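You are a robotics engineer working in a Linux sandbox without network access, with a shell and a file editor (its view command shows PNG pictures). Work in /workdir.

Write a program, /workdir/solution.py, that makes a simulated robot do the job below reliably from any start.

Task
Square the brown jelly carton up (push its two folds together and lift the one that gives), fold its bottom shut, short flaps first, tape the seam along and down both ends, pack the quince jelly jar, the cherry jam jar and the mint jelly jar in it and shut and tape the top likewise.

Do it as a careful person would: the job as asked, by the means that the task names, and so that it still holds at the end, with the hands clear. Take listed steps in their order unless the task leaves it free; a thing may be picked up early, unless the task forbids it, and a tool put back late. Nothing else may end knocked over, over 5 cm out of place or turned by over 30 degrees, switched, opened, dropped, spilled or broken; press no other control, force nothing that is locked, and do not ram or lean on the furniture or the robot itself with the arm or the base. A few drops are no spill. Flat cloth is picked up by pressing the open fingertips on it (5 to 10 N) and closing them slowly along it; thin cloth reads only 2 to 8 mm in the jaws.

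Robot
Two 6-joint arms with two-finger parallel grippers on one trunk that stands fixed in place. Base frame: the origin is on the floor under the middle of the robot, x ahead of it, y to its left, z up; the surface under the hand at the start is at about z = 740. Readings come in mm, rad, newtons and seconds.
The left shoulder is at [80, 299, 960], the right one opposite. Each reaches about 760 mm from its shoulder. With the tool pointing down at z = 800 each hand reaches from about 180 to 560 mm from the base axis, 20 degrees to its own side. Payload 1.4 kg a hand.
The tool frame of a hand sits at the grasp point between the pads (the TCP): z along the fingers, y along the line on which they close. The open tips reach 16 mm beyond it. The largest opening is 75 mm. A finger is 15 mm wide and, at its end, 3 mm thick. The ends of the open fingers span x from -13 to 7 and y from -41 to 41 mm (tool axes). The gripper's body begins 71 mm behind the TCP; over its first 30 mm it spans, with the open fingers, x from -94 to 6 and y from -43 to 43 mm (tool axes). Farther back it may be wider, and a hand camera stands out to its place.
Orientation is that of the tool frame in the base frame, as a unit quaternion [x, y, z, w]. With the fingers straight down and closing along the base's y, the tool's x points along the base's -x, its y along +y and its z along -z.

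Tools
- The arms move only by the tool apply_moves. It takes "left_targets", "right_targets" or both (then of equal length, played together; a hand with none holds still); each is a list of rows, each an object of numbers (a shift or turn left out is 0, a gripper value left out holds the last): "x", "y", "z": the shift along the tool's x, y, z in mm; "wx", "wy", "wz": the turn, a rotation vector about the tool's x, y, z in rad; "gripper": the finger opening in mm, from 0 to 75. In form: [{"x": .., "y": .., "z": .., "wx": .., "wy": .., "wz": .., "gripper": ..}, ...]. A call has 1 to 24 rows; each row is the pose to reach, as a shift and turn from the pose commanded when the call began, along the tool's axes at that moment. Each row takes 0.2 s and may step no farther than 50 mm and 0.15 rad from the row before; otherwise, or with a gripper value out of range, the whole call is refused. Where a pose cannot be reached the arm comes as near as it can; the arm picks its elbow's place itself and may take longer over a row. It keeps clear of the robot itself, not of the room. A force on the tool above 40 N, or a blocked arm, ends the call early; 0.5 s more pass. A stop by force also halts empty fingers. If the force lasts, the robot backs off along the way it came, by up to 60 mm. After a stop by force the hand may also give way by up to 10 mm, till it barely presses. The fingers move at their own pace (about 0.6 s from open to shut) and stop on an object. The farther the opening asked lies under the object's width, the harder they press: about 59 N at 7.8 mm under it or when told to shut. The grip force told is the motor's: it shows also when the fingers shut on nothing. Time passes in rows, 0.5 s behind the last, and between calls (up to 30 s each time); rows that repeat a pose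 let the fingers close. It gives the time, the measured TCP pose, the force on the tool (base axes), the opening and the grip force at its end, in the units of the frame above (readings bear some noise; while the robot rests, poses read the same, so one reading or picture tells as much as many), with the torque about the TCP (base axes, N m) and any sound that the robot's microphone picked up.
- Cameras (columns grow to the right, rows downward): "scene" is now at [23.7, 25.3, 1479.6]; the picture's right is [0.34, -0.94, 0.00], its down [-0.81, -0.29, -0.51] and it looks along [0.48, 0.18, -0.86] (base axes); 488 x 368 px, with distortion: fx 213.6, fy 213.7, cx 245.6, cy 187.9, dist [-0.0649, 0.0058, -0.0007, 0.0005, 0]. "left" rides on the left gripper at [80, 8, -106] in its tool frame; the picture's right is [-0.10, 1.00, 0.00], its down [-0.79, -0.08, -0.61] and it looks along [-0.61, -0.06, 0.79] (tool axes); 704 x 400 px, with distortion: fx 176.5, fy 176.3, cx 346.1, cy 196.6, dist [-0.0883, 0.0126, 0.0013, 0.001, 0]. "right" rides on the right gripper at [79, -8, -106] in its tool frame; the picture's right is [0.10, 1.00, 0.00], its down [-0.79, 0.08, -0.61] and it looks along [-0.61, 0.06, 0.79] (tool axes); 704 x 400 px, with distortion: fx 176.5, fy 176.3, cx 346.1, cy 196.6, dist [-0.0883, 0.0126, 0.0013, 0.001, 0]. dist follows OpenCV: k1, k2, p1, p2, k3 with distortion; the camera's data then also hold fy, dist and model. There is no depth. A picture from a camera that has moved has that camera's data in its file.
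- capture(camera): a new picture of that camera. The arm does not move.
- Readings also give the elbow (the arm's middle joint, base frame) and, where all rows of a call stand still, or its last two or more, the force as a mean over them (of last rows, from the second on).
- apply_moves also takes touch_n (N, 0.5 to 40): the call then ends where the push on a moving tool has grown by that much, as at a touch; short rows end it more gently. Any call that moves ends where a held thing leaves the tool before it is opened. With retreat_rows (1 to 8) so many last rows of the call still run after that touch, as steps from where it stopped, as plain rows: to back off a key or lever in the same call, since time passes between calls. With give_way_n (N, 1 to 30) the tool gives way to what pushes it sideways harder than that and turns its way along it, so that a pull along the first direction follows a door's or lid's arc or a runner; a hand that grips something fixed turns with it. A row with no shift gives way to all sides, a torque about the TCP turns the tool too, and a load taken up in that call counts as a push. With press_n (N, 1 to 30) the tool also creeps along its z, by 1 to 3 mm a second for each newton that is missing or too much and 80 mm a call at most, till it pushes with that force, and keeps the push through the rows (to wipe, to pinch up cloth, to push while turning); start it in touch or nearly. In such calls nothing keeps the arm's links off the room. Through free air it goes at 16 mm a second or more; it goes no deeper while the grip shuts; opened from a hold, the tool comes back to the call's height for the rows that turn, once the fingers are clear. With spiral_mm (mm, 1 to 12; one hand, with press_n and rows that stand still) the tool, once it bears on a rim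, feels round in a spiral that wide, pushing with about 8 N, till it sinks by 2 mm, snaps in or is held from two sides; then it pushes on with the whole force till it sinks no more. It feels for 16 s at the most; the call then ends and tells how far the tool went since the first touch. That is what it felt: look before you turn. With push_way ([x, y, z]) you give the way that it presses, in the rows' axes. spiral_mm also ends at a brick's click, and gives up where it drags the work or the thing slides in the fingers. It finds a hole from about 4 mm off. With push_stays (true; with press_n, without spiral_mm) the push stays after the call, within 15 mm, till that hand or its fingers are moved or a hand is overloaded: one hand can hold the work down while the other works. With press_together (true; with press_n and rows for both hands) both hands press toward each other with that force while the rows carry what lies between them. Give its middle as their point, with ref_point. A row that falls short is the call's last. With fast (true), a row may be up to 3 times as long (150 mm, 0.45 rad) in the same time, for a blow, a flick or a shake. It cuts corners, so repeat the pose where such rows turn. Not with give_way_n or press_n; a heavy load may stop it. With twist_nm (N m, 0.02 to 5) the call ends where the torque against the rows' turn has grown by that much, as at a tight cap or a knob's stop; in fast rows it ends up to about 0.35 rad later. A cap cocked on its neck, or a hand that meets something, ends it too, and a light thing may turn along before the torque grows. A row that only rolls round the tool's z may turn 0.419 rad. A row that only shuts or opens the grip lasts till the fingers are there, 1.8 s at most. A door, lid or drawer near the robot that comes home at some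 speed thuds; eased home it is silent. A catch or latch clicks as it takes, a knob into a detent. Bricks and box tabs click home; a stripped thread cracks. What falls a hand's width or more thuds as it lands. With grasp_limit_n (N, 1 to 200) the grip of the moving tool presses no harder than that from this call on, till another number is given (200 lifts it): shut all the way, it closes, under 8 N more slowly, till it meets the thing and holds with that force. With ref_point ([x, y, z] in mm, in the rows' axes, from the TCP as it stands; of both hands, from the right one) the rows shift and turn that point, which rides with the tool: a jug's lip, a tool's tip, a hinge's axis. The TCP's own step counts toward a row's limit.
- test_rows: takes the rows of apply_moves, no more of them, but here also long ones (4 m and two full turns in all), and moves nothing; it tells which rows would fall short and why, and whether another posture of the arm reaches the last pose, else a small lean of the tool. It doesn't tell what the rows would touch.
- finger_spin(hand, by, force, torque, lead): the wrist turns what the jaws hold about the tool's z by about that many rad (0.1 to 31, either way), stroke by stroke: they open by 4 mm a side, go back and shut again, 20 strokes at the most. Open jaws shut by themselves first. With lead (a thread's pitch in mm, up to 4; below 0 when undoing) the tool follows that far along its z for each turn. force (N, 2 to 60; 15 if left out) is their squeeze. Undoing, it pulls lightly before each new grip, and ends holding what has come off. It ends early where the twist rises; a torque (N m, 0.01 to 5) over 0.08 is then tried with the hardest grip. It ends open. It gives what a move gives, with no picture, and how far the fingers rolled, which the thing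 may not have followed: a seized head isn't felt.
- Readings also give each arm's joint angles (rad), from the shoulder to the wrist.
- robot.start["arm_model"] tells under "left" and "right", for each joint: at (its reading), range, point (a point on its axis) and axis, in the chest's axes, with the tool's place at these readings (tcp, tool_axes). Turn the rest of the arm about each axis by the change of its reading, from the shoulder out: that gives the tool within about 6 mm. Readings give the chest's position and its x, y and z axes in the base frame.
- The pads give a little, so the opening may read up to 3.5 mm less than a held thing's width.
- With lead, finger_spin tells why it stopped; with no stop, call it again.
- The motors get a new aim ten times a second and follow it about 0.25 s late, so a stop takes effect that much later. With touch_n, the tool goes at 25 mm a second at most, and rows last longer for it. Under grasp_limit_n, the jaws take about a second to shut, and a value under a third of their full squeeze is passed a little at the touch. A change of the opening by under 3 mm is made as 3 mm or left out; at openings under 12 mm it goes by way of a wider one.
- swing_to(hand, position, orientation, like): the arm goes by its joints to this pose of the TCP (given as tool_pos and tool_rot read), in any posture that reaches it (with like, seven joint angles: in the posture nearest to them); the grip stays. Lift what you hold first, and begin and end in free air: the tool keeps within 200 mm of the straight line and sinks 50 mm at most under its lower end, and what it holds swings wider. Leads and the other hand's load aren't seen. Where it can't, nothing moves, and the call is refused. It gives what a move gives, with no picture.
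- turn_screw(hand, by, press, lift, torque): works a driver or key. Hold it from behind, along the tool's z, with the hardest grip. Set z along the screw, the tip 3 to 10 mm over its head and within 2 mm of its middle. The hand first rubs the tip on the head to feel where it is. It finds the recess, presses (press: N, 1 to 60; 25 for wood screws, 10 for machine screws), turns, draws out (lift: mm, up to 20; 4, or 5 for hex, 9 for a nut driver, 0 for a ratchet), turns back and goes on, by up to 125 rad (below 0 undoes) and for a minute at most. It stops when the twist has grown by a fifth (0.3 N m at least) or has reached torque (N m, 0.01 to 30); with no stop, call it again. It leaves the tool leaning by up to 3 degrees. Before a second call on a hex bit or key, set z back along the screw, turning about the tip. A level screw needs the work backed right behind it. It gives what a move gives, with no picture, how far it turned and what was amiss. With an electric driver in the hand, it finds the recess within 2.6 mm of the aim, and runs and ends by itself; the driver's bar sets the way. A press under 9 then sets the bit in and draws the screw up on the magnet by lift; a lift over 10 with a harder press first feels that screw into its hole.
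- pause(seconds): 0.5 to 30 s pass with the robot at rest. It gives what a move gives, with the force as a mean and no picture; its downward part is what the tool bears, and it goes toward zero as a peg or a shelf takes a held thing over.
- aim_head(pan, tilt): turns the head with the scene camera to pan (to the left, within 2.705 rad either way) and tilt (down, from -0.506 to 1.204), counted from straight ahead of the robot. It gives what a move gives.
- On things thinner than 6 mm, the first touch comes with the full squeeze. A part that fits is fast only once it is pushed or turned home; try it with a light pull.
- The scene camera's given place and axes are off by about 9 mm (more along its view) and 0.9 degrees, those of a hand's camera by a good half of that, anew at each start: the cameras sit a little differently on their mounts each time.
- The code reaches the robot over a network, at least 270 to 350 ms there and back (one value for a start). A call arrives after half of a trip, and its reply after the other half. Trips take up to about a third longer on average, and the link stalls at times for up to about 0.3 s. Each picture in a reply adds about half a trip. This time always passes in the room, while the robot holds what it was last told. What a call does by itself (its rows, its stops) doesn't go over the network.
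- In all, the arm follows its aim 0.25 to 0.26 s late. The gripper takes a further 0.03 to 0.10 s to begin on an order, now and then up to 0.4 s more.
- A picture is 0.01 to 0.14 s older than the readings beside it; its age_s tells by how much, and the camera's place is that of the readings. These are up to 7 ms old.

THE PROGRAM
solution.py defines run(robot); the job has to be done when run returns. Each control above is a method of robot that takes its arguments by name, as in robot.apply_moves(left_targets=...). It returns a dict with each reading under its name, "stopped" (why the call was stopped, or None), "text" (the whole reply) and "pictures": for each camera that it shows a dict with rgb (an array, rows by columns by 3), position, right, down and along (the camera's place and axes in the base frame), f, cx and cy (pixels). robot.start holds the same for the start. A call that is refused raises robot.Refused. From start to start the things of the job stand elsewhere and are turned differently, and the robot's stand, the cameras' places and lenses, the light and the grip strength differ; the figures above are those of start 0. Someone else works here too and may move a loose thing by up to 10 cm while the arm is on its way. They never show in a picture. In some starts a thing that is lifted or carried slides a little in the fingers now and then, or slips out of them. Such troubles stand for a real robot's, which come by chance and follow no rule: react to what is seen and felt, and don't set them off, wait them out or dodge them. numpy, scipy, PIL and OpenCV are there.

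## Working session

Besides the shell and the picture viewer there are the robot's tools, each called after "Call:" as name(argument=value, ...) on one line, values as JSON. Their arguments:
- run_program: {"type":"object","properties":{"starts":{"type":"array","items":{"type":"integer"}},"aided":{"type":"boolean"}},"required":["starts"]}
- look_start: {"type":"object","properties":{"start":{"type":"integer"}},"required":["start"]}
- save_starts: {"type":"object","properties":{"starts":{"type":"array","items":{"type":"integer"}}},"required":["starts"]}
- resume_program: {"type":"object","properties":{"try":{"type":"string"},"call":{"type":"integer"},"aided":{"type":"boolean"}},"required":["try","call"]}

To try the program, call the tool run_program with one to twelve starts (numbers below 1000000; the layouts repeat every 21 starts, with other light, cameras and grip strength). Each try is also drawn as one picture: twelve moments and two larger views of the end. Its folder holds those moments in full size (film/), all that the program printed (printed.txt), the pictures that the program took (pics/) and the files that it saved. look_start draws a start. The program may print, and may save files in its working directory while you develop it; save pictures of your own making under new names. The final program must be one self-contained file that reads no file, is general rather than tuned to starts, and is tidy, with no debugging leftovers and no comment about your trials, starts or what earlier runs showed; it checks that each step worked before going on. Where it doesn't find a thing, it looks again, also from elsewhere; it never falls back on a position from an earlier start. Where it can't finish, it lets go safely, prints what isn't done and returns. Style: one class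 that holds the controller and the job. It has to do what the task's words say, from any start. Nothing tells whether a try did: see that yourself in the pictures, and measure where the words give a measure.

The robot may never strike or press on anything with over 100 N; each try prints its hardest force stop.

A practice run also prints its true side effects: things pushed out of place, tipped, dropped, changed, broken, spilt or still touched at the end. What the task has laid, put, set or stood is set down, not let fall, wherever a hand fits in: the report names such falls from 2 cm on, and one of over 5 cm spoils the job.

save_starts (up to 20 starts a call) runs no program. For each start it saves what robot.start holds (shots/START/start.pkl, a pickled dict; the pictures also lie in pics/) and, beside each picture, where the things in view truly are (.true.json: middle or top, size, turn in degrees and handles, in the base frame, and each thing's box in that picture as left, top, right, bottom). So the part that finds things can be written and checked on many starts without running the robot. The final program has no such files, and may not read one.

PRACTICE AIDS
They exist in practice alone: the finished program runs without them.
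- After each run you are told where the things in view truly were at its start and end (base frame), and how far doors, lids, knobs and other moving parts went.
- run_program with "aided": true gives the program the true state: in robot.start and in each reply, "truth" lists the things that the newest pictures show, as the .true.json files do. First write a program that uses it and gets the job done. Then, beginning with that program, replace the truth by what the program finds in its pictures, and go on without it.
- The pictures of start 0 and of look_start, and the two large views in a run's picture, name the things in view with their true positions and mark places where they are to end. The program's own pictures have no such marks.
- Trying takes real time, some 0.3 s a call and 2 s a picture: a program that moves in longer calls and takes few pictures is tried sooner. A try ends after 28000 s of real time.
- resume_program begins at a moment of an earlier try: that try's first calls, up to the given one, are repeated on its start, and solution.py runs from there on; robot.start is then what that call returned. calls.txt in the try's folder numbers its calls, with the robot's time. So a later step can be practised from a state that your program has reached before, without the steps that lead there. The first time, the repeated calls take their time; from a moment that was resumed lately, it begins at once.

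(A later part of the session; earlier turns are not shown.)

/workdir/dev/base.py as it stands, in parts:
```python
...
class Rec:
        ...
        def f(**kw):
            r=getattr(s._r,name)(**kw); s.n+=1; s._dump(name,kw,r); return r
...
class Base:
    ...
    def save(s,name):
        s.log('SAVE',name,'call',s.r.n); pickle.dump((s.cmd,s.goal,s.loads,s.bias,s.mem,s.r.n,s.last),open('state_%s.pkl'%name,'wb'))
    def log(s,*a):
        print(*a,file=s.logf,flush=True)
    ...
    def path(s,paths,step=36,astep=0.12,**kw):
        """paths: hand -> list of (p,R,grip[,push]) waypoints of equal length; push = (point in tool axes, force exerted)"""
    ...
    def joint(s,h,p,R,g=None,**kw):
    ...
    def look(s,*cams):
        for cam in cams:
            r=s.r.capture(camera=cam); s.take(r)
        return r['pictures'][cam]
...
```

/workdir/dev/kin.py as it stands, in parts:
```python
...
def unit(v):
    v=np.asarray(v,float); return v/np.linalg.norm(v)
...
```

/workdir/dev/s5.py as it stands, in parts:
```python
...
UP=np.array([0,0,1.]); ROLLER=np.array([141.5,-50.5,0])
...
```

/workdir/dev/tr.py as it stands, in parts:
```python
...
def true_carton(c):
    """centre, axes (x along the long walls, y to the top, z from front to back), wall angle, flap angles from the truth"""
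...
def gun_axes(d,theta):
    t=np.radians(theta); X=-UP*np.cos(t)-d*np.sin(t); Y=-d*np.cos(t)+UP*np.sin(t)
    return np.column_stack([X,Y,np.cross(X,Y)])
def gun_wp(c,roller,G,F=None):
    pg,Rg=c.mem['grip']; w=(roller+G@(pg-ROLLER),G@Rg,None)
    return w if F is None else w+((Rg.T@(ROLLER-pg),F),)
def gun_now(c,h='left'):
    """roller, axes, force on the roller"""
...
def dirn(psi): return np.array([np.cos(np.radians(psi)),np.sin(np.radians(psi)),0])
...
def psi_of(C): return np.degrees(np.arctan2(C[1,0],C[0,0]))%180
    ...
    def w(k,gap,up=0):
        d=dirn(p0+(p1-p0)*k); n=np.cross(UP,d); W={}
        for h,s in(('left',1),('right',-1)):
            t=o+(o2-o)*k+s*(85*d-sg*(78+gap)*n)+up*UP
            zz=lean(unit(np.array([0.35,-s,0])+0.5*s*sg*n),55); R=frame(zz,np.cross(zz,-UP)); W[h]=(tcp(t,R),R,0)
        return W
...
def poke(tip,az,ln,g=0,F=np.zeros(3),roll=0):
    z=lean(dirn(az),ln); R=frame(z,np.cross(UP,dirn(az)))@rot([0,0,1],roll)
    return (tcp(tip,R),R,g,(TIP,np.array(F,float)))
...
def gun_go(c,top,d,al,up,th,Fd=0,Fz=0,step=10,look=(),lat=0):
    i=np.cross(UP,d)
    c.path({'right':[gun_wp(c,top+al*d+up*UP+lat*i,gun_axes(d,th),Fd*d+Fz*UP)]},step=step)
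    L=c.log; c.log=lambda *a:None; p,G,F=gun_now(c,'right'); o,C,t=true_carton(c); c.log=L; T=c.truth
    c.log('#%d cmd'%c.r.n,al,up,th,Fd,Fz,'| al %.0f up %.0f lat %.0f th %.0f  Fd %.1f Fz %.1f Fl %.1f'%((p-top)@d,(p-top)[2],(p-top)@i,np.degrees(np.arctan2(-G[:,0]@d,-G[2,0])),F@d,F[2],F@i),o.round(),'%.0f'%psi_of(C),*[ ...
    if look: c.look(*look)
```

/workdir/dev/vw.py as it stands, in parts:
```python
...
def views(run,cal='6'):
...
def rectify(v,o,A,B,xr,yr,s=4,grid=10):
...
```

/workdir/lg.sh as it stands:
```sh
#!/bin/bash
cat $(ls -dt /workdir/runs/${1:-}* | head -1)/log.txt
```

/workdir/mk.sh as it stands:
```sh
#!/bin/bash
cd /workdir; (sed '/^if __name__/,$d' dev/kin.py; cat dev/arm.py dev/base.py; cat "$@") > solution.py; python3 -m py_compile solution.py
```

View /workdir/tmp/m.png

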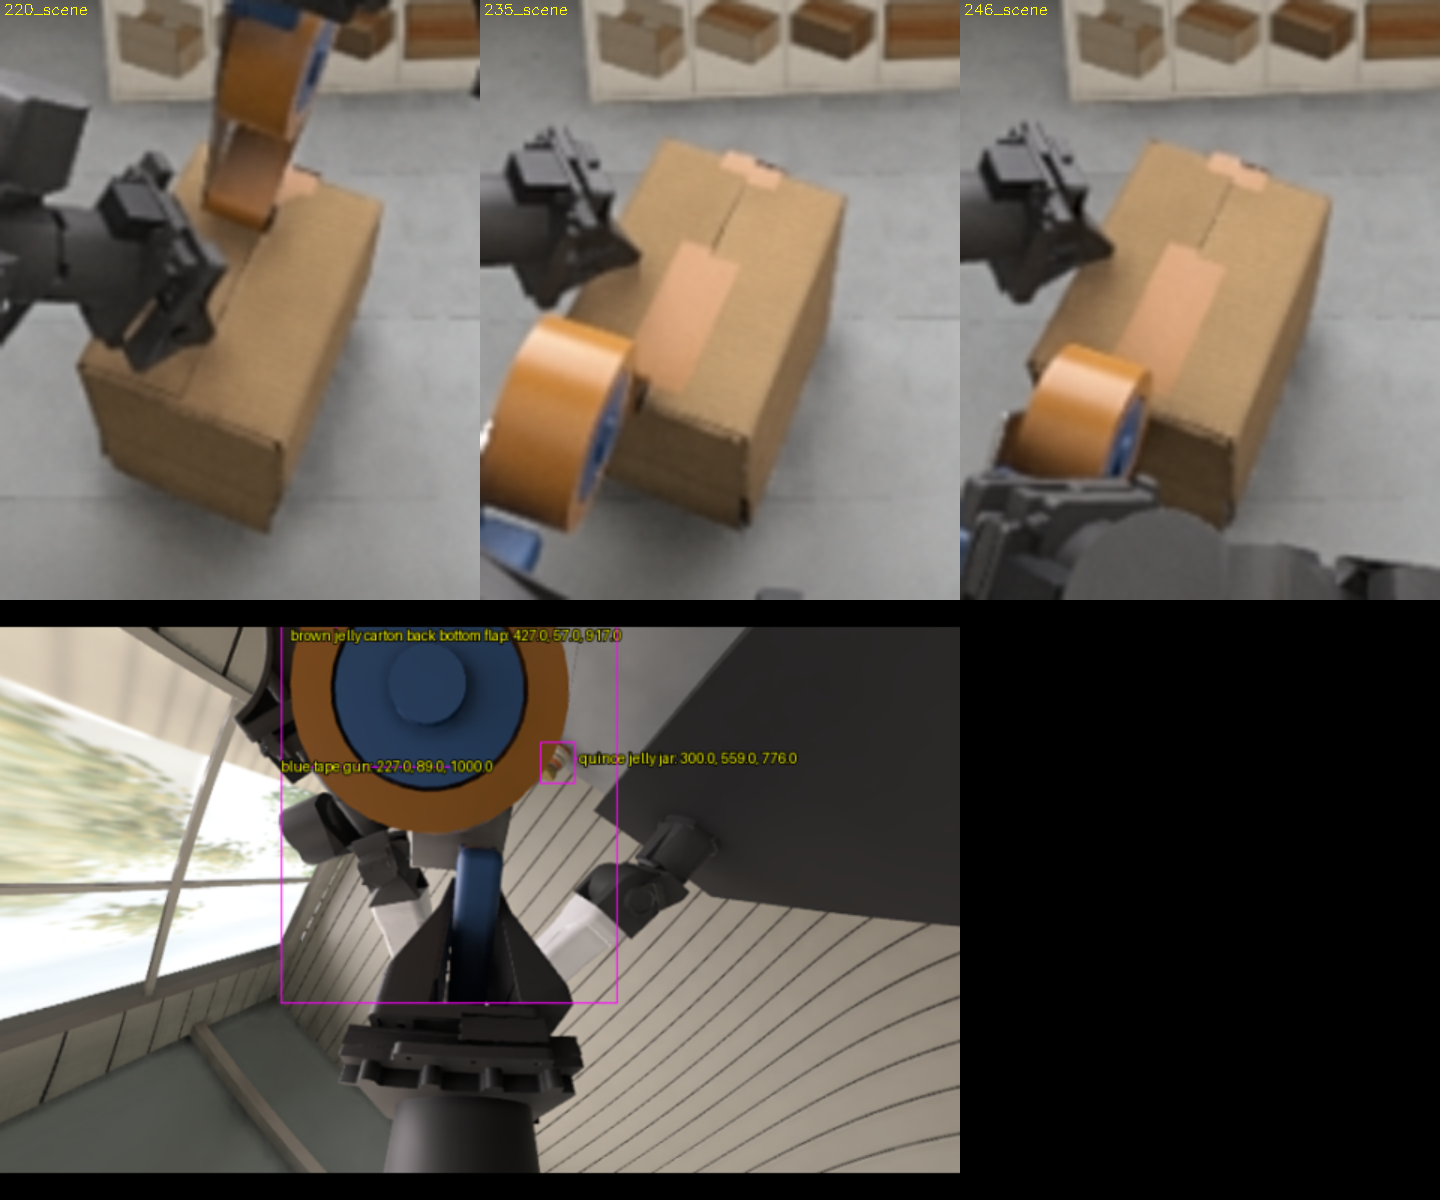

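```bash
cd /workdir; cat > dev/e22.py <<'E'
def run(robot):
    c=Base(robot,6,('034','wall')); c.quiet=True
    o,C,t=true_carton(c); d=dirn(psi_of(C)); i=np.cross(UP,d); top=o+52*UP
    def go(*a,**k): gun_go(c,top,d,*a,**k)
    go(-122,10,-6,3,0); go(-112,14,-4,1,0); go(-100,12,0,0,-2,step=4)
    for al in range(-90,-9,10): go(al,12,(al+100)*.25,0,-3.5,step=3)
    c.look('scene'); go(-10,40,20); go(-10,80,20); c.look('scene');  go(-60,120,20,lat=60); c.look('scene')
E
./mk.sh dev/tr.py dev/e22.py
```

```text
(no output)
```

Call:
resume_program(try="034_start6", call=165, aided=true)

```text
start 6: the program ran to its end; ended at 311 s after 18 calls; force stops 0; side effects: jelly carton back bottom is still touched; jelly carton front bottom is still touched; porch tape gun is still touched; picture: runs/036_start6/film.png
truly, at the start (base frame, mm): quince jelly jar middle [517.0, 249.0, 776.0], turned 7.0 degrees; brown jelly carton inside top [435.0, 36.0, 818.0], turned -104.0 degrees; cherry jam jar middle [635.0, -6.0, 776.0], turned -33.0 degrees; mint jelly jar middle [336.0, -267.0, 776.0], turned -78.0 degrees; brown jelly carton back bottom flap middle [356.0, -99.0, 751.0], turned to 0.0 degrees (shut 90.0, open 0.0); brown jelly carton left bottom flap middle [404.0, 80.0, 748.0], turned to 0.0 degrees (shut 90.0, open 0.0); brown jelly carton back wall middle [442.0, -121.0, 751.0], turned to 178.0 degrees (shut 90.0, open 0.0); brown jelly carton front bottom flap middle [392.0, 46.0, 742.0], turned to 0.0 degrees (shut 90.0, open 0.0); brown jelly carton left wall middle [487.0, 59.0, 748.0], turned to 2.0 degrees (shut 90.0, open 0.0); brown jelly carton back top flap middle [528.0, -142.0, 751.0], turned to 0.0 degrees (shut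 90.0, open 0.0); brown jelly carton left top flap middle [569.0, 38.0, 748.0], turned to 0.0 degrees (shut 90.0, open 0.0); blue tape gun middle [539.0, -406.0, 769.0], turned 10.0 degrees
truly, at the end (base frame, mm): brown jelly carton middle [377.0, -56.0, 866.0], turned -21.0 degrees; quince jelly jar middle [300.0, 559.0, 776.0], turned 7.0 degrees; brown jelly carton inside top [405.0, 16.0, 910.0], turned -21.0 degrees; cherry jam jar middle [397.0, 558.0, 776.0], turned 8.0 degrees; mint jelly jar middle [273.0, -598.0, 776.0], turned -79.0 degrees; brown jelly carton left bottom flap middle [339.0, 40.0, 912.0], turned to 91.5 degrees (shut 90.0, open 0.0); brown jelly carton back bottom flap middle [425.0, 49.0, 916.0], turned to 90.4 degrees (shut 90.0, open 0.0); brown jelly carton front bottom flap middle [391.0, -20.0, 916.0], turned to 90.4 degrees (shut 90.0, open 0.0); blue tape gun middle [438.0, -62.0, 1181.0], turned -10.0 degrees; brown jelly carton left wall middle [304.0, 56.0, 866.0], turned to 87.5 degrees (shut 90.0, open 0.0); brown jelly carton back wall middle [439.0, 85.0, 866.0], turned to 92.5 degrees (shut 90.0, open 0.0); brown jelly carton left top flap middle [304.0, 56.0, 781.0], turned to -0.0 degrees (shut 90.0, open 0.0); brown jelly carton back top flap middle [441.0, 89.0, 778.0], turned to -6.4 degrees (shut 90.0, open 0.0)
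truly, parts that move: brown jelly carton back bottom flap turns from 90 (shut) to 0 (open) degrees: 0 at the start, 0 to 90.4 on the way, 90.4 at the end; brown jelly carton left bottom flap turns from 90 (shut) to 0 (open) degrees: 0 at the start, 0 to 91.5 on the way, 91.5 at the end; brown jelly carton back wall turns from 90 (shut) to 0 (open) degrees: 178 at the start, 92.5 to 178 on the way, 92.5 at the end; brown jelly carton front bottom flap turns from 90 (shut) to 0 (open) degrees: 0 at the start, 0 to 90.4 on the way, 90.4 at the end; brown jelly carton left wall turns from 90 (shut) to 0 (open) degrees: 2 at the start, 2 to 87.5 on the way, 87.5 at the end; brown jelly carton back top flap turns from 90 (shut) to 0 (open) degrees: 0 at the start, -6.4 to 0 on the way, -6.4 at the end; brown jelly carton left top flap turns from 90 (shut) to 0 (open) degrees: 0 at the start, 0 to 0 on the way, -0 at the end; brown jelly carton right bottom flap turns from 90 (shut) to 0 (open) degrees: 92.2 at the start, 92.2 to 92.2 on the way, 92.2 at the end
```

```bash
cd /workdir; ./lg.sh | cut -c1-420 | sed 's/Y \[.*open//' | head -70; python3 v.py L 3 3.5 '*scene:180,90,310,240'
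```

```text
  CARTON [408.  15. 866.] X [ 0.93 -0.37 -0.  ]  87.4 bb=90 bt=-6 fb=90 lb=92 lt=-0 rb=92
#166 cmd -122 10 -6 3 0 | al -122 up 9 lat 1 th -7  Fd -2.7 Fz 0.2 Fl 0.1 [408.  15. 866.] 159 bb=90 bt=-6 fb=90
#167 cmd -112 14 -4 1 0 | al -105 up 14 lat 6 th -6  Fd -0.5 Fz 0.5 Fl 1.6 [408.  15. 866.] 159 bb=90 bt=-6 fb=90
#168 cmd -100 12 0 0 -2 | al -103 up 14 lat 5 th -0  Fd 0.2 Fz 3.3 Fl 1.4 [408.  15. 866.] 159 bb=90 bt=-6 fb=90
#169 cmd -90 12 2.5 0 -3.5 | al -104 up 15 lat 4 th 4  Fd -0.4 Fz 4.5 Fl 1.2 [408.  15. 866.] 159 bb=90 bt=-6 fb=90
#170 cmd -80 12 5.0 0 -3.5 | al -105 up 15 lat 4 th 8  Fd -1.2 Fz 3.8 Fl 0.9 [408.  15. 866.] 159 bb=90 bt=-6 fb=90
#171 cmd -70 12 7.5 0 -3.5 | al -79 up 15 lat -0 th 8  Fd -0.3 Fz 3.9 Fl 0.1 [408.  15. 866.] 159 bb=90 bt=-6 fb=90
#172 cmd -60 12 10.0 0 -3.5 | al -69 up 15 lat -1 th 11  Fd -0.1 Fz 3.9 Fl -0.3 [408.  15. 866.] 159 bb=90 bt=-6 fb=90
#173 cmd -50 12 12.5 0 -3.5 | al -56 up 15 lat 1 th 13  Fd 0.0 Fz 4.0 Fl 0.3 [408.  15. 866.] 159 bb=90 bt=-6 fb=90
#174 cmd -40 12 15.0 0 -3.5 | al -46 up 15 lat 1 th 15  Fd 0.0 Fz 4.0 Fl 0.3 [408.  15. 866.] 159 bb=90 bt=-6 fb=90
   !! None ['heard: rip']
#175 cmd -30 12 17.5 0 -3.5 | al -36 up 14 lat 2 th 18  Fd 0.0 Fz 4.0 Fl 0.5 [408.  15. 866.] 159 bb=90 bt=-6 fb=90
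#176 cmd -20 12 20.0 0 -3.5 | al -27 up 14 lat 1 th 21  Fd -0.2 Fz 3.8 Fl 0.3 [408.  15. 866.] 159 bb=90 bt=-6 fb=90
   !! None ['heard: rip']
#177 cmd -10 12 22.5 0 -3.5 | al -16 up 14 lat 2 th 23  Fd 0.1 Fz 3.8 Fl 0.3 [408.  15. 866.] 159 bb=90 bt=-6 fb=90
#179 cmd -10 40 20 0 0 | al -4 up 35 lat 13 th 19  Fd 1.0 Fz 1.2 Fl 2.5 [408.  15. 866.] 159 bb=90 bt=-6 fb=90
#180 cmd -10 80 20 0 0 | al -4 up 74 lat 14 th 19  Fd 1.0 Fz 1.1 Fl 2.5 [408.  15. 866.] 159 bb=90 bt=-6 fb=90
   !! None ['heard: snap']
#182 cmd -60 120 20 0 0 | al -47 up 112 lat 72 th 17  Fd 1.2 Fz 0.4 Fl 2.2 [408.  15. 866.] 159 bb=90 bt=-6 fb=90
/workdir/runs/036_start6 3 (525, 1365, 3)
```

View /workdir/tmp/m.png

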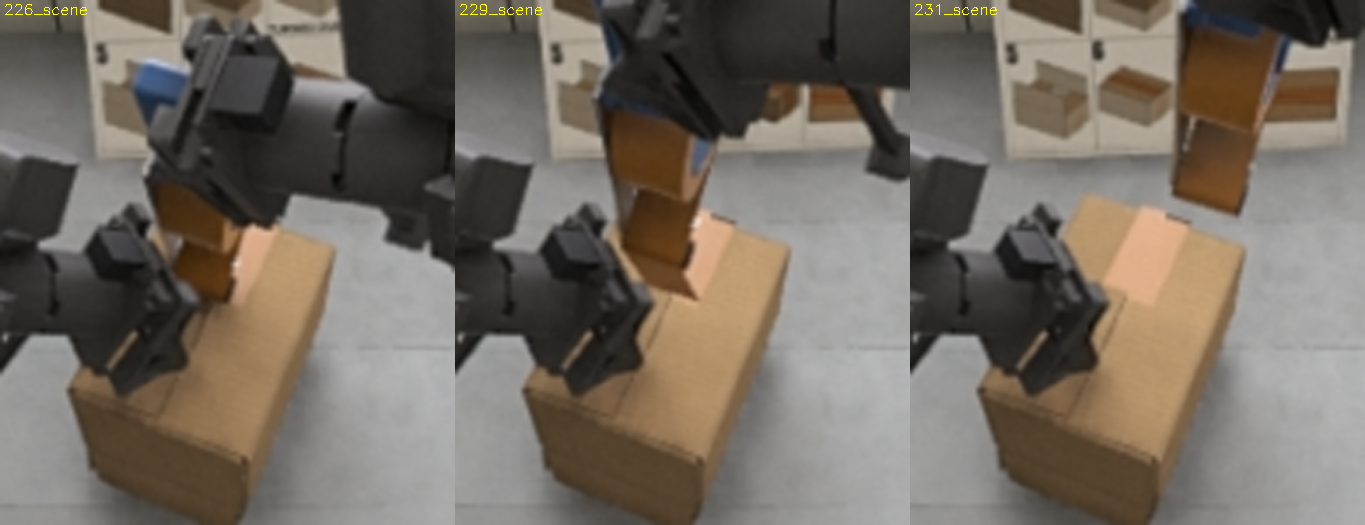

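```bash
cd /workdir; cat >> dev/tr.py <<'E'
class Roll:
    def __init__(s,c,o,d,h=52): s.c=c; s.top=o+h*UP; s.d=d; s.i=np.cross(UP,d); s.off=np.zeros(3)
    def __call__(s,al,up,th,Fd=0,Fz=0,step=5,look=(),fix=0.6):
        c,d,i,top=s.c,s.d,s.i,s.top; T=top+al*d+up*UP; f=Fd*d+Fz*UP
        c.path({'right':[gun_wp(c,T+s.off,gun_axes(d,th),f)]},step=step,astep=.06)
        L=c.log; c.log=lambda *a:None; p,G,F=gun_now(c,'right'); o,C,t=true_carton(c); c.log=L
        c.log('#%d cmd'%c.r.n,al,up,th,Fd,Fz,'| al %.0f up %.0f lat %.0f th %.0f  Fd %.1f Fz %.1f Fl %.1f'%((p-top)@d,(p-top)[2],(p-top)@i,np.degrees(np.arctan2(-G[:,0]@d,-G[2,0])),F@d,F[2],F@i),'off %.0f %.0f %.0f'%(s.off@d,s.off[2],s.off@i),o.round(),*['%s=%.0f'%(''.join(w[0] for w in k.split()[:2]),v['now']) for k,v in sorted(c.truth.items()) if 'bottom flap' in k and k[0] in 'bf'])
        e=T-p
        if f.any(): e-=unit(f)*(e@unit(f))
        s.off=s.off+fix*np.clip(e,-10,10); s.off*=min(1,20/max(1,np.linalg.norm(s.off)))
        if look: c.look(*look)
E
cat > dev/e22.py <<'E'
def run(robot):
    c=Base(robot,6,('033','gun')); c.quiet=True
    o,C,t=true_carton(c); d=dirn(psi_of(C)); i=np.cross(UP,d); go=Roll(c,o,d)
    go(-150,-60,-8,step=10); go(-140,-60,-8); go(-132,-60,-8); go(-126,-60,-8,3.5); go(-126,-35,-8,3.5); go(-126,-8,-8,3.5); go(-123,8,-6,2); go(-112,14,-4,0.5,-.5); go(-100,13,0,0,-2); go(-80,13,5,0,-2.5); go(-55,13,10,0,-3.5); go(-25,13,15,0,-3.5)
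    at=lambda across,along,up=0:o+(54.5+up)*UP+across*i+along*d
    c.path({'left':[poke(at(0,48),-65,50,50,-8*UP),poke(at(0,48,4),-65,50,50),poke(at(-5,48,25),-65,50,50),poke(at(-58,20,25),-65,60,0),poke(at(-58,20,2),-65,60,0),poke(at(-58,20),-65,60,0,-14*UP)]},step=12); c.save('side')
    o,C,t=true_carton(c); go.top=o+52*UP
    go(10,13,22,0,-3.5); go(50,13,35,0,-3.5); go(90,13,50,0,-3.5); go(108,13,58,0,-2.5); go(122,9,62,0,-1); go(129,-3,62); go(129,-12,62); c.save('edge')
    go(126,-14,62,-3.5); go(126,-35,62,-3.5); go(126,-62,62,-3.5); c.save('down')
    for th in(54,46,40,34,28): go(126,-62,th,-3)
    go(150,-62,30); go(170,-40,30); go(170,30,30); go(170,80,30)
    c.joint('right',*gun_wp(c,np.array([400,-300,950.]),gun_axes(dirn(120),0))[:2]); c.look('scene'); true_carton(c)
    c.path({'left':[poke(at(-58,20),-65,60,0),poke(at(-150,20,80),-65,60,0)]}); true_carton(c); c.save('taped')
    c.joint('left',*poke(at(-90,210,10),-30,60,75)[:3]); c.look('left','scene'); true_carton(c)
E
./mk.sh dev/tr.py dev/e22.py
```

```text
(no output)
```

Call:
resume_program(try="033_start6", call=157, aided=true)

```text
start 6: the program ran to its end; ended at 353 s after 38 calls; force stops 0; side effects: porch tape gun is still touched; picture: runs/037_start6/film.png
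truly, at the start (base frame, mm): quince jelly jar middle [517.0, 249.0, 776.0], turned 7.0 degrees; brown jelly carton inside top [435.0, 36.0, 818.0], turned -104.0 degrees; cherry jam jar middle [635.0, -6.0, 776.0], turned -33.0 degrees; mint jelly jar middle [336.0, -267.0, 776.0], turned -78.0 degrees; brown jelly carton back bottom flap middle [356.0, -99.0, 751.0], turned to 0.0 degrees (shut 90.0, open 0.0); brown jelly carton left bottom flap middle [404.0, 80.0, 748.0], turned to 0.0 degrees (shut 90.0, open 0.0); brown jelly carton back wall middle [442.0, -121.0, 751.0], turned to 178.0 degrees (shut 90.0, open 0.0); brown jelly carton front bottom flap middle [392.0, 46.0, 742.0], turned to 0.0 degrees (shut 90.0, open 0.0); brown jelly carton left wall middle [487.0, 59.0, 748.0], turned to 2.0 degrees (shut 90.0, open 0.0); brown jelly carton back top flap middle [528.0, -142.0, 751.0], turned to 0.0 degrees (shut 90.0, open 0.0); brown jelly carton left top flap middle [569.0, 38.0, 748.0], turned to 0.0 degrees (shut 90.0, open 0.0); blue tape gun middle [539.0, -406.0, 769.0], turned 10.0 degrees
truly, at the end (base frame, mm): brown jelly carton middle [381.0, -44.0, 866.0], turned -21.0 degrees; quince jelly jar middle [300.0, 559.0, 776.0], turned 7.0 degrees; brown jelly carton inside top [409.0, 27.0, 911.0], turned -21.0 degrees; cherry jam jar middle [397.0, 558.0, 776.0], turned 8.0 degrees; mint jelly jar middle [273.0, -598.0, 776.0], turned -79.0 degrees; blue tape gun middle [417.0, -350.0, 1094.0], turned 52.0 degrees; brown jelly carton left wall middle [308.0, 67.0, 866.0], turned to 87.4 degrees (shut 90.0, open 0.0); brown jelly carton left bottom flap middle [343.0, 52.0, 912.0], turned to 91.5 degrees (shut 90.0, open 0.0); brown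 jelly carton back bottom flap middle [432.0, 68.0, 940.0], turned to 53.3 degrees (shut 90.0, open 0.0); brown jelly carton left top flap middle [308.0, 67.0, 781.0], turned to -0.0 degrees (shut 90.0, open 0.0); brown jelly carton back wall middle [444.0, 96.0, 866.0], turned to 92.6 degrees (shut 90.0, open 0.0); brown jelly carton front bottom flap middle [391.0, -18.0, 943.0], turned to 46.2 degrees (shut 90.0, open 0.0); brown jelly carton back top flap middle [442.0, 92.0, 778.0], turned to 7.0 degrees (shut 90.0, open 0.0); brown jelly carton right bottom flap middle [482.0, 1.0, 912.0], turned to 92.2 degrees (shut 90.0, open 0.0); brown jelly carton front top flap middle [382.0, -43.0, 778.0], turned to 2.1 degrees (shut 90.0, open 0.0); brown jelly carton right wall middle [516.0, -15.0, 866.0], turned to 87.4 degrees (shut 90.0, open 0.0)
truly, parts that move: brown jelly carton back bottom flap turns from 90 (shut) to 0 (open) degrees: 0 at the start, 0 to 90.4 on the way, 53.3 at the end; brown jelly carton left bottom flap turns from 90 (shut) to 0 (open) degrees: 0 at the start, 0 to 91.5 on the way, 91.5 at the end; brown jelly carton back wall turns from 90 (shut) to 0 (open) degrees: 178 at the start, 92.5 to 178 on the way, 92.6 at the end; brown jelly carton front bottom flap turns from 90 (shut) to 0 (open) degrees: 0 at the start, 0 to 90.4 on the way, 46.2 at the end; brown jelly carton left wall turns from 90 (shut) to 0 (open) degrees: 2 at the start, 2 to 87.4 on the way, 87.4 at the end; brown jelly carton back top flap turns from 90 (shut) to 0 (open) degrees: 0 at the start, -6.4 to 18.5 on the way, 7 at the end; brown jelly carton left top flap turns from 90 (shut) to 0 (open) degrees: 0 at the start, 0 to 0 on the way, -0 at the end; brown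 jelly carton right bottom flap turns from 90 (shut) to 0 (open) degrees: 92.2 at the start, 92.2 to 92.2 on the way, 92.2 at the end
```

```bash
cd /workdir; ./lg.sh | cut -c1-420 | sed 's/Y \[.*open//' | head -70; python3 v.py L 3 3.5 '*scene:180,110,310,260'
```

```text
  CARTON [408.  15. 866.] X [ 0.93 -0.37 -0.  ]  87.4 bb=90 bt=-6 fb=90 lb=92 lt=-0 rb=92
#158 cmd -150 -60 -8 0 0 | al -146 up -60 lat 8 th -9  Fd 0.2 Fz 0.3 Fl 1.9 off 0 0 0 [408.  15. 866.] bb=90 fb=90
#159 cmd -140 -60 -8 0 0 | al -137 up -68 lat 5 th -10  Fd 0.5 Fz -0.7 Fl 1.4 off -2 -0 -5 [408.  15. 866.] bb=90 fb=90
#160 cmd -132 -60 -8 0 0 | al -132 up -59 lat 0 th -9  Fd 0.3 Fz -0.3 Fl 1.3 off -4 5 -7 [408.  15. 866.] bb=90 fb=90
#161 cmd -126 -60 -8 3.5 0 | al -130 up -60 lat -3 th -9  Fd -3.2 Fz -0.3 Fl 0.8 off -4 4 -8 [408.  15. 866.] bb=90 fb=90
#162 cmd -126 -35 -8 3.5 0 | al -130 up -31 lat -3 th -8  Fd -3.5 Fz -0.0 Fl 0.4 off -4 4 -6 [408.  15. 866.] bb=90 fb=90
#163 cmd -126 -8 -8 3.5 0 | al -130 up -5 lat -2 th -8  Fd -3.5 Fz 0.0 Fl 0.4 off -4 2 -4 [408.  15. 866.] bb=90 fb=90
#164 cmd -123 8 -6 2 0 | al -122 up 5 lat 1 th -8  Fd -1.4 Fz -0.2 Fl 0.5 off -4 0 -3 [408.  15. 866.] bb=90 fb=90
#165 cmd -112 14 -4 0.5 -0.5 | al -116 up 9 lat 4 th -5  Fd -0.3 Fz -0.1 Fl 1.3 off -4 2 -3 [408.  15. 866.] bb=90 fb=90
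#166 cmd -100 13 0 0 -2 | al -118 up 7 lat 4 th 1  Fd -0.9 Fz 0.8 Fl 0.9 off -2 5 -6 [408.  15. 866.] bb=90 fb=90
   !! None ['heard: rip']
#167 cmd -80 13 5 0 -2.5 | al -112 up 13 lat 5 th 9  Fd -2.4 Fz 2.0 Fl 2.3 off 6 5 -9 [408.  15. 866.] bb=90 fb=90
#168 cmd -55 13 10 0 -3.5 | al -46 up 15 lat -9 th 10  Fd -0.0 Fz 3.3 Fl 0.3 off 14 5 -13 [408.  15. 866.] bb=90 fb=90
#169 cmd -25 13 15 0 -3.5 | al -18 up 14 lat -4 th 15  Fd 0.0 Fz 3.2 Fl 0.1 off 9 5 -8 [408.  15. 866.] bb=90 fb=90
SAVE side call 170
  CARTON [410.  20. 866.] X [ 0.93 -0.37 -0.  ]  87.4 bb=90 bt=2 fb=90 lb=92 lt=-0 rb=92
   !! None ['heard: snap']
#171 cmd 10 13 22 0 -3.5 | al 12 up 14 lat -6 th 22  Fd -0.3 Fz 2.3 Fl -1.1 off 5 5 -6 [410.  19. 866.] bb=90 fb=86
   !! None ['heard: rip']
#172 cmd 50 13 35 0 -3.5 | al 52 up 13 lat 4 th 35  Fd 0.4 Fz 3.3 Fl 0.6 off 4 5 -2 [410.  21. 866.] bb=90 fb=53
#173 cmd 90 13 50 0 -3.5 | al 89 up 12 lat 4 th 50  Fd 0.6 Fz 2.9 Fl 1.2 off 2 5 -4 [410.  21. 866.] bb=90 fb=53
#174 cmd 108 13 58 0 -2.5 | al 115 up 8 lat -4 th 57  Fd 1.1 Fz 1.3 Fl 0.7 off 3 5 -7 [410.  21. 866.] bb=90 fb=53
#175 cmd 122 9 62 0 -1 | al 124 up 6 lat -4 th 61  Fd 0.3 Fz -0.8 Fl -0.4 off -2 5 -4 [410.  21. 866.] bb=90 fb=53
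#176 cmd 129 -3 62 0 0 | al 127 up 2 lat -2 th 62  Fd 0.6 Fz -0.4 Fl 0.2 off -3 5 -2 [410.  21. 866.] bb=90 fb=53
   !! None ["right hand out of reach, approached as far as the arm can: row 3 (row 3: the arm would meet the robot's body; short by 6.0 mm and 0.0 rad)"]
#177 cmd 129 -12 62 0 0 | al 127 up 1 lat -3 th 62  Fd 1.1 Fz 3.7 Fl 0.6 off -1 2 -1 [410.  21. 866.] bb=90 fb=53
SAVE edge call 177
#178 cmd 126 -14 62 -3.5 0 | al 101 up 13 lat 11 th 67  Fd 1.6 Fz 3.5 Fl 0.6 off -0 -4 1 [410.  21. 866.] bb=90 fb=48
#179 cmd 126 -35 62 -3.5 0 | al 92 up 15 lat 3 th 69  Fd 1.3 Fz 7.6 Fl 0.4 off -0 -10 -5 [411.  22. 866.] bb=90 fb=48
#180 cmd 126 -62 62 -3.5 0 | al 83 up 17 lat 1 th 74  Fd 2.0 Fz 13.4 Fl 1.8 off -0 -16 -7 [412.  24. 866.] bb=90 fb=48
SAVE down call 180
#181 cmd 126 -62 54 -3 0 | al 73 up 17 lat 2 th 67  Fd 2.8 Fz 14.6 Fl 4.0 off -0 -19 -6 [412.  25. 866.] bb=90 fb=48
#182 cmd 126 -62 46 -3 0 | al 64 up 16 lat -1 th 58  Fd 3.3 Fz 14.8 Fl 5.9 off -0 -19 -6 [413.  29. 866.] bb=90 fb=44
#183 cmd 126 -62 40 -3 0 | al 60 up 15 lat -8 th 52  Fd 2.9 Fz 14.4 Fl 6.4 off -0 -20 -4 [416.  35. 865.] bb=90 fb=41
#184 cmd 126 -62 34 -3 0 | al 59 up 14 lat -12 th 45  Fd 3.4 Fz 14.4 Fl 8.0 off -0 -20 1 [417.  39. 865.] bb=90 fb=38
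#185 cmd 126 -62 28 -3 0 | al 58 up 13 lat -18 th 39  Fd 2.1 Fz 13.2 Fl 7.1 off 0 -19 5 [419.  42. 864.] bb=90 fb=34
#186 cmd 150 -62 30 0 0 | al 99 up 15 lat -21 th 39  Fd -0.6 Fz 13.9 Fl 6.5 off 1 -18 9 [419.  43. 864.] bb=90 fb=35
#187 cmd 170 -40 30 0 0 | al 166 up -38 lat 5 th 31  Fd 1.2 Fz 5.3 Fl 4.0 off 5 -18 8 [415.  33. 866.] bb=90 fb=42
#188 cmd 170 30 30 0 0 | al 169 up 27 lat 8 th 32  Fd 1.2 Fz 5.1 Fl 4.7 off 7 -18 5 [415.  33. 866.] bb=90 fb=42
#189 cmd 170 80 30 0 0 | al 168 up 84 lat 6 th 32  Fd 1.6 Fz 6.1 Fl 6.0 off 8 -16 1 [415.  33. 866.] bb=90 fb=42
  CARTON [415.  34. 866.] X [ 0.93 -0.37 -0.  ]  87.4 bb=90 bt=12 fb=46 ft=3 lb=92 lt=-0 rb=92
  CARTON [412.  26. 866.] X [ 0.93 -0.37 -0.  ]  87.4 bb=53 bt=7 fb=46 ft=2 lb=92 lt=-0 rb=92
SAVE taped call 192
   !! None ["left hand out of reach, approached as far as the arm can: row 8 (row 8: the arm would meet the robot's body; short by 21.0 mm and 0.087 rad)"]
  CARTON [412.  26. 866.] X [ 0.93 -0.37 -0.  ]  87.4 bb=53 bt=7 fb=46 ft=2 lb=92 lt=-0 rb=92
/workdir/runs/037_start6 2 (525, 910, 3)
```

View /workdir/tmp/m.png

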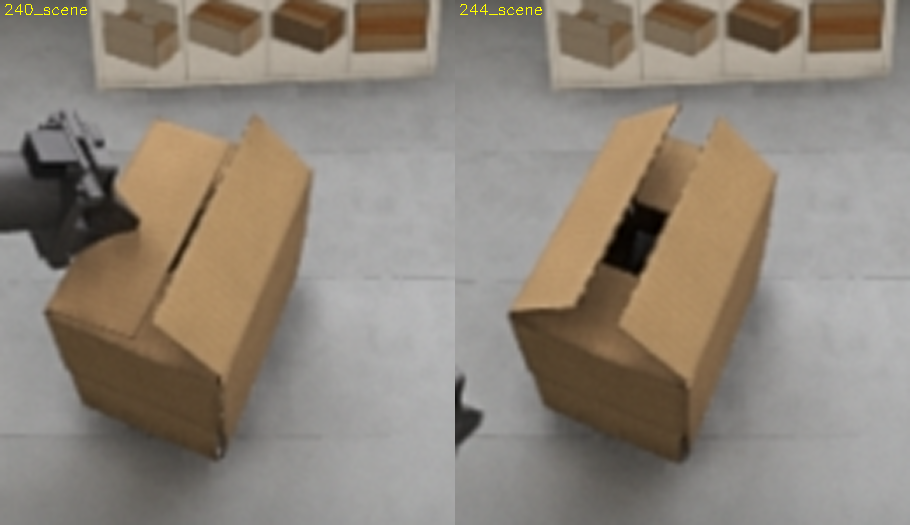

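```bash
cd /workdir; cat >> dev/tr.py <<'E'
def probe(c,h,poses):
    p0,R0=c.cmd[h]
    rows=[dict(zip(['x','y','z','wx','wy','wz'],map(float,np.r_[R0.T@(p-p0),Rot.from_matrix(R0.T@R).as_rotvec()]))) for p,R in poses]
    return c.r.test_rows(**{h+'_targets':rows})
E
cat > dev/e23.py <<'E'
def run(robot):
    c=Base(robot,6,('033','gun')); c.quiet=True
    o,C,t=true_carton(c); d=dirn(psi_of(C)); i=np.cross(UP,d); go=Roll(c,o,d)
    go(-150,-60,-8,step=10); go(-140,-60,-8); go(-132,-60,-8); go(-126,-60,-8,2.5); go(-126,-5,-8,2.5,fix=0); go(-128,20,-6,fix=0); go(-102,20,0,fix=0); go(-102,13,0,0,-2,fix=0); c.save('corner')
    go(-90,13,0,0,-2,fix=0); go(-90,22,0,fix=0); go(-55,22,0,fix=0); go(-55,13,0,0,-2,fix=0); go(-25,13,0,0,-2,fix=0)
    go(-25,50,0,fix=0); go(-90,120,20,fix=0); c.look('scene')
    c.path({'left':[(c.goal['left'][0]+[0,250,100],c.goal['left'][1],0)]})
    c.joint('right',*gun_wp(c,np.array([450,-100,950.]),gun_axes(dirn(135),30))[:2])
    for psi in(135,150):
      for top in(918,842):
        for y in(-50,0,50,100):
            d=dirn(psi); P=[gun_wp(c,np.array([x,y,top-62.])+128*d,gun_axes(d,55))[:2] for x in range(560,379,-20)]
            r=probe(c,'right',P); c.log(psi,top,y,r['text'][:330].replace('\n',' '))
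E
./mk.sh dev/tr.py dev/e23.py
```

```text
(no output)
```

Call:
resume_program(try="033_start6", call=157, aided=true)

```text
start 6: the program ran to its end; ended at 310 s after 34 calls; force stops 0; side effects: porch tape gun is still touched; picture: runs/038_start6/film.png
truly, at the start (base frame, mm): quince jelly jar middle [517.0, 249.0, 776.0], turned 7.0 degrees; brown jelly carton inside top [435.0, 36.0, 818.0], turned -104.0 degrees; cherry jam jar middle [635.0, -6.0, 776.0], turned -33.0 degrees; mint jelly jar middle [336.0, -267.0, 776.0], turned -78.0 degrees; brown jelly carton back bottom flap middle [356.0, -99.0, 751.0], turned to 0.0 degrees (shut 90.0, open 0.0); brown jelly carton left bottom flap middle [404.0, 80.0, 748.0], turned to 0.0 degrees (shut 90.0, open 0.0); brown jelly carton back wall middle [442.0, -121.0, 751.0], turned to 178.0 degrees (shut 90.0, open 0.0); brown jelly carton front bottom flap middle [392.0, 46.0, 742.0], turned to 0.0 degrees (shut 90.0, open 0.0); brown jelly carton left wall middle [487.0, 59.0, 748.0], turned to 2.0 degrees (shut 90.0, open 0.0); brown jelly carton back top flap middle [528.0, -142.0, 751.0], turned to 0.0 degrees (shut 90.0, open 0.0); brown jelly carton left top flap middle [569.0, 38.0, 748.0], turned to 0.0 degrees (shut 90.0, open 0.0); blue tape gun middle [539.0, -406.0, 769.0], turned 10.0 degrees
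truly, at the end (base frame, mm): brown jelly carton middle [381.0, -45.0, 866.0], turned -21.0 degrees; quince jelly jar middle [300.0, 559.0, 776.0], turned 7.0 degrees; brown jelly carton inside top [409.0, 26.0, 911.0], turned -21.0 degrees; cherry jam jar middle [397.0, 558.0, 776.0], turned 8.0 degrees; mint jelly jar middle [273.0, -598.0, 776.0], turned -79.0 degrees; blue tape gun middle [433.0, -82.0, 1087.0], turned -40.0 degrees; brown jelly carton front bottom flap middle [395.0, -10.0, 917.0], turned to 90.3 degrees (shut 90.0, open 0.0); brown jelly carton right bottom flap middle [481.0, 0.0, 912.0], turned to 92.2 degrees (shut 90.0, open 0.0); brown jelly carton back bottom flap middle [429.0, 60.0, 917.0], turned to 90.4 degrees (shut 90.0, open 0.0); brown jelly carton left bottom flap middle [343.0, 51.0, 912.0], turned to 91.5 degrees (shut 90.0, open 0.0); brown jelly carton back wall middle [443.0, 95.0, 866.0], turned to 92.6 degrees (shut 90.0, open 0.0); brown jelly carton left wall middle [308.0, 66.0, 866.0], turned to 87.4 degrees (shut 90.0, open 0.0); brown jelly carton back top flap middle [443.0, 94.0, 778.0], turned to 1.7 degrees (shut 90.0, open 0.0); brown jelly carton front top flap middle [381.0, -45.0, 778.0], turned to -0.1 degrees (shut 90.0, open 0.0); brown jelly carton left top flap middle [308.0, 66.0, 782.0], turned to -0.0 degrees (shut 90.0, open 0.0)
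truly, parts that move: brown jelly carton back bottom flap turns from 90 (shut) to 0 (open) degrees: 0 at the start, 0 to 90.4 on the way, 90.4 at the end; brown jelly carton left bottom flap turns from 90 (shut) to 0 (open) degrees: 0 at the start, 0 to 91.5 on the way, 91.5 at the end; brown jelly carton back wall turns from 90 (shut) to 0 (open) degrees: 178 at the start, 92.6 to 178 on the way, 92.6 at the end; brown jelly carton front bottom flap turns from 90 (shut) to 0 (open) degrees: 0 at the start, 0 to 90.4 on the way, 90.3 at the end; brown jelly carton left wall turns from 90 (shut) to 0 (open) degrees: 2 at the start, 2 to 87.4 on the way, 87.4 at the end; brown jelly carton back top flap turns from 90 (shut) to 0 (open) degrees: 0 at the start, -6.4 to 1.7 on the way, 1.7 at the end; brown jelly carton left top flap turns from 90 (shut) to 0 (open) degrees: 0 at the start, 0 to 0 on the way, -0 at the end; brown jelly carton right bottom flap turns from 90 (shut) to 0 (open) degrees: 92.2 at the start, 92.2 to 92.2 on the way, 92.2 at the end
```

```bash
cd /workdir; ./lg.sh | cut -c1-220 | sed 's/Y \[.*open//' | head -70; python3 v.py L 3 3.5 '*scene:180,110,310,260'
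```

```text
  CARTON [408.  15. 866.] X [ 0.93 -0.37 -0.  ]  87.4 bb=90 bt=-6 fb=90 lb=92 lt=-0 rb=92
#158 cmd -150 -60 -8 0 0 | al -146 up -58 lat 6 th -9  Fd 0.2 Fz 0.5 Fl 1.6 off 0 0 0 [408.  15. 866.] bb=90 fb=90
#159 cmd -140 -60 -8 0 0 | al -137 up -68 lat 5 th -10  Fd 0.5 Fz -0.5 Fl 1.4 off -2 -1 -3 [408.  15. 866.] bb=90 fb=90
#160 cmd -132 -60 -8 0 0 | al -131 up -61 lat 1 th -10  Fd 0.5 Fz -0.4 Fl 1.1 off -4 4 -7 [408.  15. 866.] bb=90 fb=90
#161 cmd -126 -60 -8 2.5 0 | al -127 up -60 lat -2 th -10  Fd -2.0 Fz -0.2 Fl 0.9 off -5 5 -7 [408.  15. 866.] bb=90 fb=90
#162 cmd -126 -5 -8 2.5 0 | al -125 up 3 lat -0 th -9  Fd -2.3 Fz 1.0 Fl 1.6 off -5 4 -6 [408.  15. 866.] bb=90 fb=90
#163 cmd -128 20 -6 0 0 | al -128 up 26 lat 3 th -7  Fd 0.3 Fz 0.9 Fl 2.2 off -5 4 -6 [408.  15. 866.] bb=90 fb=90
#164 cmd -102 20 0 0 0 | al -100 up 18 lat 3 th -2  Fd 0.7 Fz -0.3 Fl 1.4 off -5 4 -6 [408.  15. 866.] bb=90 fb=90
   !! None ['heard: rip']
#165 cmd -102 13 0 0 -2 | al -102 up 15 lat 1 th -2  Fd 0.5 Fz 2.3 Fl 1.3 off -5 4 -6 [408.  15. 866.] bb=90 fb=90
SAVE corner call 165
#166 cmd -90 13 0 0 -2 | al -95 up 15 lat -2 th -1  Fd 0.1 Fz 1.9 Fl 0.7 off -5 4 -6 [408.  15. 866.] bb=90 fb=90
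#167 cmd -90 22 0 0 0 | al -89 up 23 lat 2 th -1  Fd 0.4 Fz 0.1 Fl 1.6 off -5 4 -6 [408.  15. 866.] bb=90 fb=90
#168 cmd -55 22 0 0 0 | al -55 up 21 lat 6 th -2  Fd 0.4 Fz 0.1 Fl 2.3 off -5 4 -6 [408.  15. 866.] bb=90 fb=90
   !! None ['heard: rip']
#169 cmd -55 13 0 0 -2 | al -57 up 14 lat 3 th -1  Fd 0.3 Fz 2.5 Fl 2.2 off -5 4 -6 [408.  15. 866.] bb=90 fb=90
#170 cmd -25 13 0 0 -2 | al -30 up 15 lat 1 th -1  Fd 0.1 Fz 2.3 Fl 1.4 off -5 4 -6 [408.  15. 866.] bb=90 fb=90
#171 cmd -25 50 0 0 0 | al -25 up 53 lat 4 th -1  Fd 0.3 Fz 0.9 Fl 2.4 off -5 4 -6 [408.  15. 866.] bb=90 fb=90
   !! None ['heard: snap']
#172 cmd -90 120 20 0 0 | al -85 up 118 lat 6 th 18  Fd 1.1 Fz 0.5 Fl 2.0 off -5 4 -6 [408.  15. 866.] bb=90 fb=90
135 918 -50 every row is in reach
135 918 0 every row is in reach
135 918 50 right hand would fall short: row 9, 10 (row 9: the arm would meet the other arm; short by 11.0 mm and 0.0 rad; no clear posture reaches the last pose from here; it does with the tool turned by [-0.157, 0.419, 
135 918 100 right hand would fall short: row 6, 7, 8, 9, 10 (row 6: the arm would meet the other arm; short by 15.0 mm and 0.0 rad; no clear posture reaches the last pose from here)
135 842 -50 every row is in reach
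135 842 0 every row is in reach
135 842 50 right hand would fall short: row 9, 10 (row 9: the arm would meet the other arm; short by 22.0 mm and 0.0 rad; no clear posture reaches the last pose from here)
135 842 100 right hand would fall short: row 5, 6, 7, 8, 9, 10 (row 5: the arm would meet the other arm; short by 4.0 mm and 0.0 rad; no clear posture reaches the last pose from here)
150 918 -50 right hand would fall short: row 10 (row 10: the arm would meet the robot's body; short by 7.0 mm and 0.0 rad; no clear posture reaches the last pose from here; it does with the tool turned by [-0.122, 0.175,
150 918 0 right hand would fall short: row 10 (row 10: the arm would meet the robot's body; short by 12.0 mm and 0.0 rad; no clear posture reaches the last pose from here; it does with the tool turned by [-0.122, 0.175, 
150 918 50 right hand would fall short: row 10 (row 10: the arm would meet the robot's body; short by 4.0 mm and 0.0 rad; no clear posture reaches the last pose from here; it does with the tool turned by [-0.122, 0.07, -
150 918 100 right hand would fall short: row 9, 10 (row 9: the arm would meet the other arm; short by 22.0 mm and 0.0 rad; another posture of the arm reaches the last pose)
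150 842 -50 right hand would fall short: row 10 (row 10: the arm would meet the robot's body; short by 6.0 mm and 0.0 rad; no clear posture reaches the last pose from here; it does with the tool turned by [-0.122, 0.175,
150 842 0 right hand would fall short: row 10 (row 10: the arm would meet the robot's body; short by 13.0 mm and 0.0 rad; no clear posture reaches the last pose from here; it does with the tool turned by [-0.122, 0.175, 
150 842 50 every row is in reach
150 842 100 right hand would fall short: row 7, 8, 9, 10 (row 7: the arm would meet the other arm; short by 12.0 mm and 0.0 rad; no clear posture reaches the last pose from here; it does with the tool turned by [0.0, 0.0
/workdir/runs/038_start6 1 (525, 455, 3)
```

View /workdir/tmp/m.png

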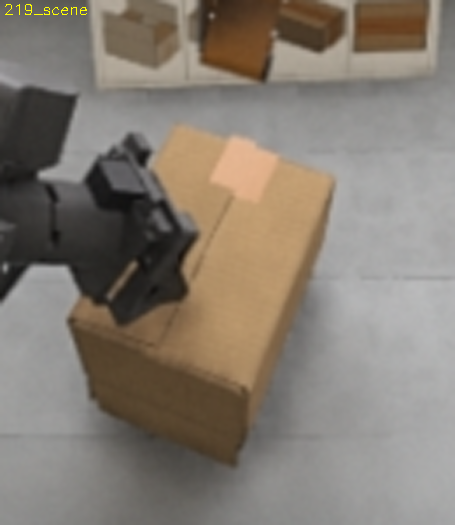

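```bash
cd /workdir; cat dev/an.py; cat dev/vis.py | head -40; cat > dev/top.py <<'E'
import sys; from vw import *
def top(run,k,o,psi,h=52):
    v=[v for v in views(run) if v.cam=='scene'][k]; d=np.array([np.cos(np.radians(psi)),np.sin(np.radians(psi)),0])
    return rectify(v,np.array(o,float)+[0,0,h],d,np.cross([0,0,1],d),(-140,140),(-90,90),2,20)
if __name__=='__main__':
    ims=[top('035',-1,(411,22,866),159),top('036',-1,(408,15,866),159),top('038',-1,(408,15,866),159),top('034',-1,(408,15,866),159)]
    cv2.imwrite('/workdir/tmp/m.png',np.vstack([np.hstack(ims[:2]),np.hstack(ims[2:])]))
E
cd dev; python3 top.py
```

```text
import sys,pickle,glob,numpy as np
sys.path.insert(0,'/workdir/dev')
from kin import *
np.set_printoptions(precision=3,suppress=True,linewidth=170)
def rundir(n):
    return sorted(glob.glob('/workdir/runs/%s*'%n))[-1] if n!='L' else sorted(glob.glob('/workdir/runs/*'),key=lambda x:int(x.split('/')[-1].split('_')[0]))[-1]
def load(n):
    out=[]; f=open(rundir(n)+'/calls.pkl','rb')
    while True:
        try: out.append(pickle.load(f))
        except EOFError: return out
def jac(m,q):
    p0,R0=fk_model(m,q); J=[]
    for i in(0,1,3,4,5,6):
        d=np.array(q,float); d[i]+=1e-5; p,R=fk_model(m,d)
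        J.append(np.r_[(p-p0)/1000,Rot.from_matrix(R@R0.T).as_rotvec()]/1e-5)
    return np.array(J).T
def pose(r,h): return np.array(r[h+'_tool_pos']),Rot.from_quat(r[h+'_tool_rot']).as_matrix()
import cv2
from scipy.optimize import least_squares
UP=np.array([0,0,1.])
class View:
    def __init__(s,pic):
        s.rgb=pic['rgb']; s.R=Rot.from_matrix(np.column_stack([pic['right'],pic['down'],pic['along']])).as_matrix(); s.t=np.array(pic['position'],float)
        s.f=np.array([pic['f'],pic.get('fy',pic['f'])]); s.c=np.array([pic['cx'],pic['cy']]); s.dist=np.array(pic['dist'],float)
        im=cv2.GaussianBlur(s.rgb.astype(np.float32),(0,0),0.6)+2
        lg=np.log(im); rb=lg[...,0]-lg[...,2]; gm=lg[...,1]-(lg[...,0]+lg[...,2])/2
        s.lum=np.log(im.mean(2))
        ok=(im.mean(2)>60)&(im.max(2)<245)&(np.abs(rb)<0.35)
        a=np.percentile(rb[ok],25); b=np.median(gm[ok&(rb<a+0.05)])
        s.warm=rb-a; s.green=gm-b
        s.opp=(im[...,0]*np.exp(-a)-im[...,2])
    def distort(s,x):
        k1,k2,p1,p2,k3=s.dist; r2=(x**2).sum(-1,keepdims=True); a,b=x[...,:1],x[...,1:]
        return x*(1+r2*(k1+r2*(k2+r2*k3)))+np.concatenate([2*p1*a*b+p2*(r2+2*a*a),p1*(r2+2*b*b)+2*p2*a*b],-1)
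    def project(s,P,R=None,t=None):
        X=(np.asarray(P)-(s.t if t is None else t))@(s.R if R is None else R)
        x=X[...,:2]/np.maximum(X[...,2:],1e-3+np.linalg.norm(X[...,:2],axis=-1,keepdims=True)/3.5)
        return s.distort(x)*s.f+s.c
    def rays(s,uv):
        d=(np.asarray(uv,float)-s.c)/s.f; x=d.copy()
        for _ in range(25): x+=0.7*(d-s.distort(x))
        v=np.concatenate([x,np.ones_like(x[...,:1])],-1)@s.R.T
        return v/np.linalg.norm(v,axis=-1,keepdims=True)
    def on_plane(s,uv,z):
        v=s.rays(uv); return s.t+v*((z-s.t[2])/np.minimum(v[...,2:],-1e-3))
    def sample(s,img,uv):
        u=np.asarray(uv,np.float32).reshape(-1,uv.shape[-2],2)
        return cv2.remap(img,u[...,0],u[...,1],cv2.INTER_LINEAR,borderMode=cv2.BORDER_REPLICATE).reshape(uv.shape[:-1]+img.shape[2:])
    def inside(s,uv,m=3):
        h,w=s.lum.shape
        return (uv[...,0]>m)&(uv[...,0]<w-1-m)&(uv[...,1]>m)&(uv[...,1]<h-1-m)

def carton_panels(open_deg,flaps):
    """Mid-surface rectangles (origin, edge a, edge b) in the carton's frame: x along the front wall, y to the top flaps, z inward from the front wall's outer face."""
    t=np.radians(open_deg); e=np.array([np.cos(t),0,np.sin(t)]); X=np.array([1.,0,0]); Y=np.array([0,1.,0])
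    a=np.array([-110,0,3.]); corners=[a,a+220*X,a+220*X+150*e,a+150*e]
    walls=[]; fl=[]
```

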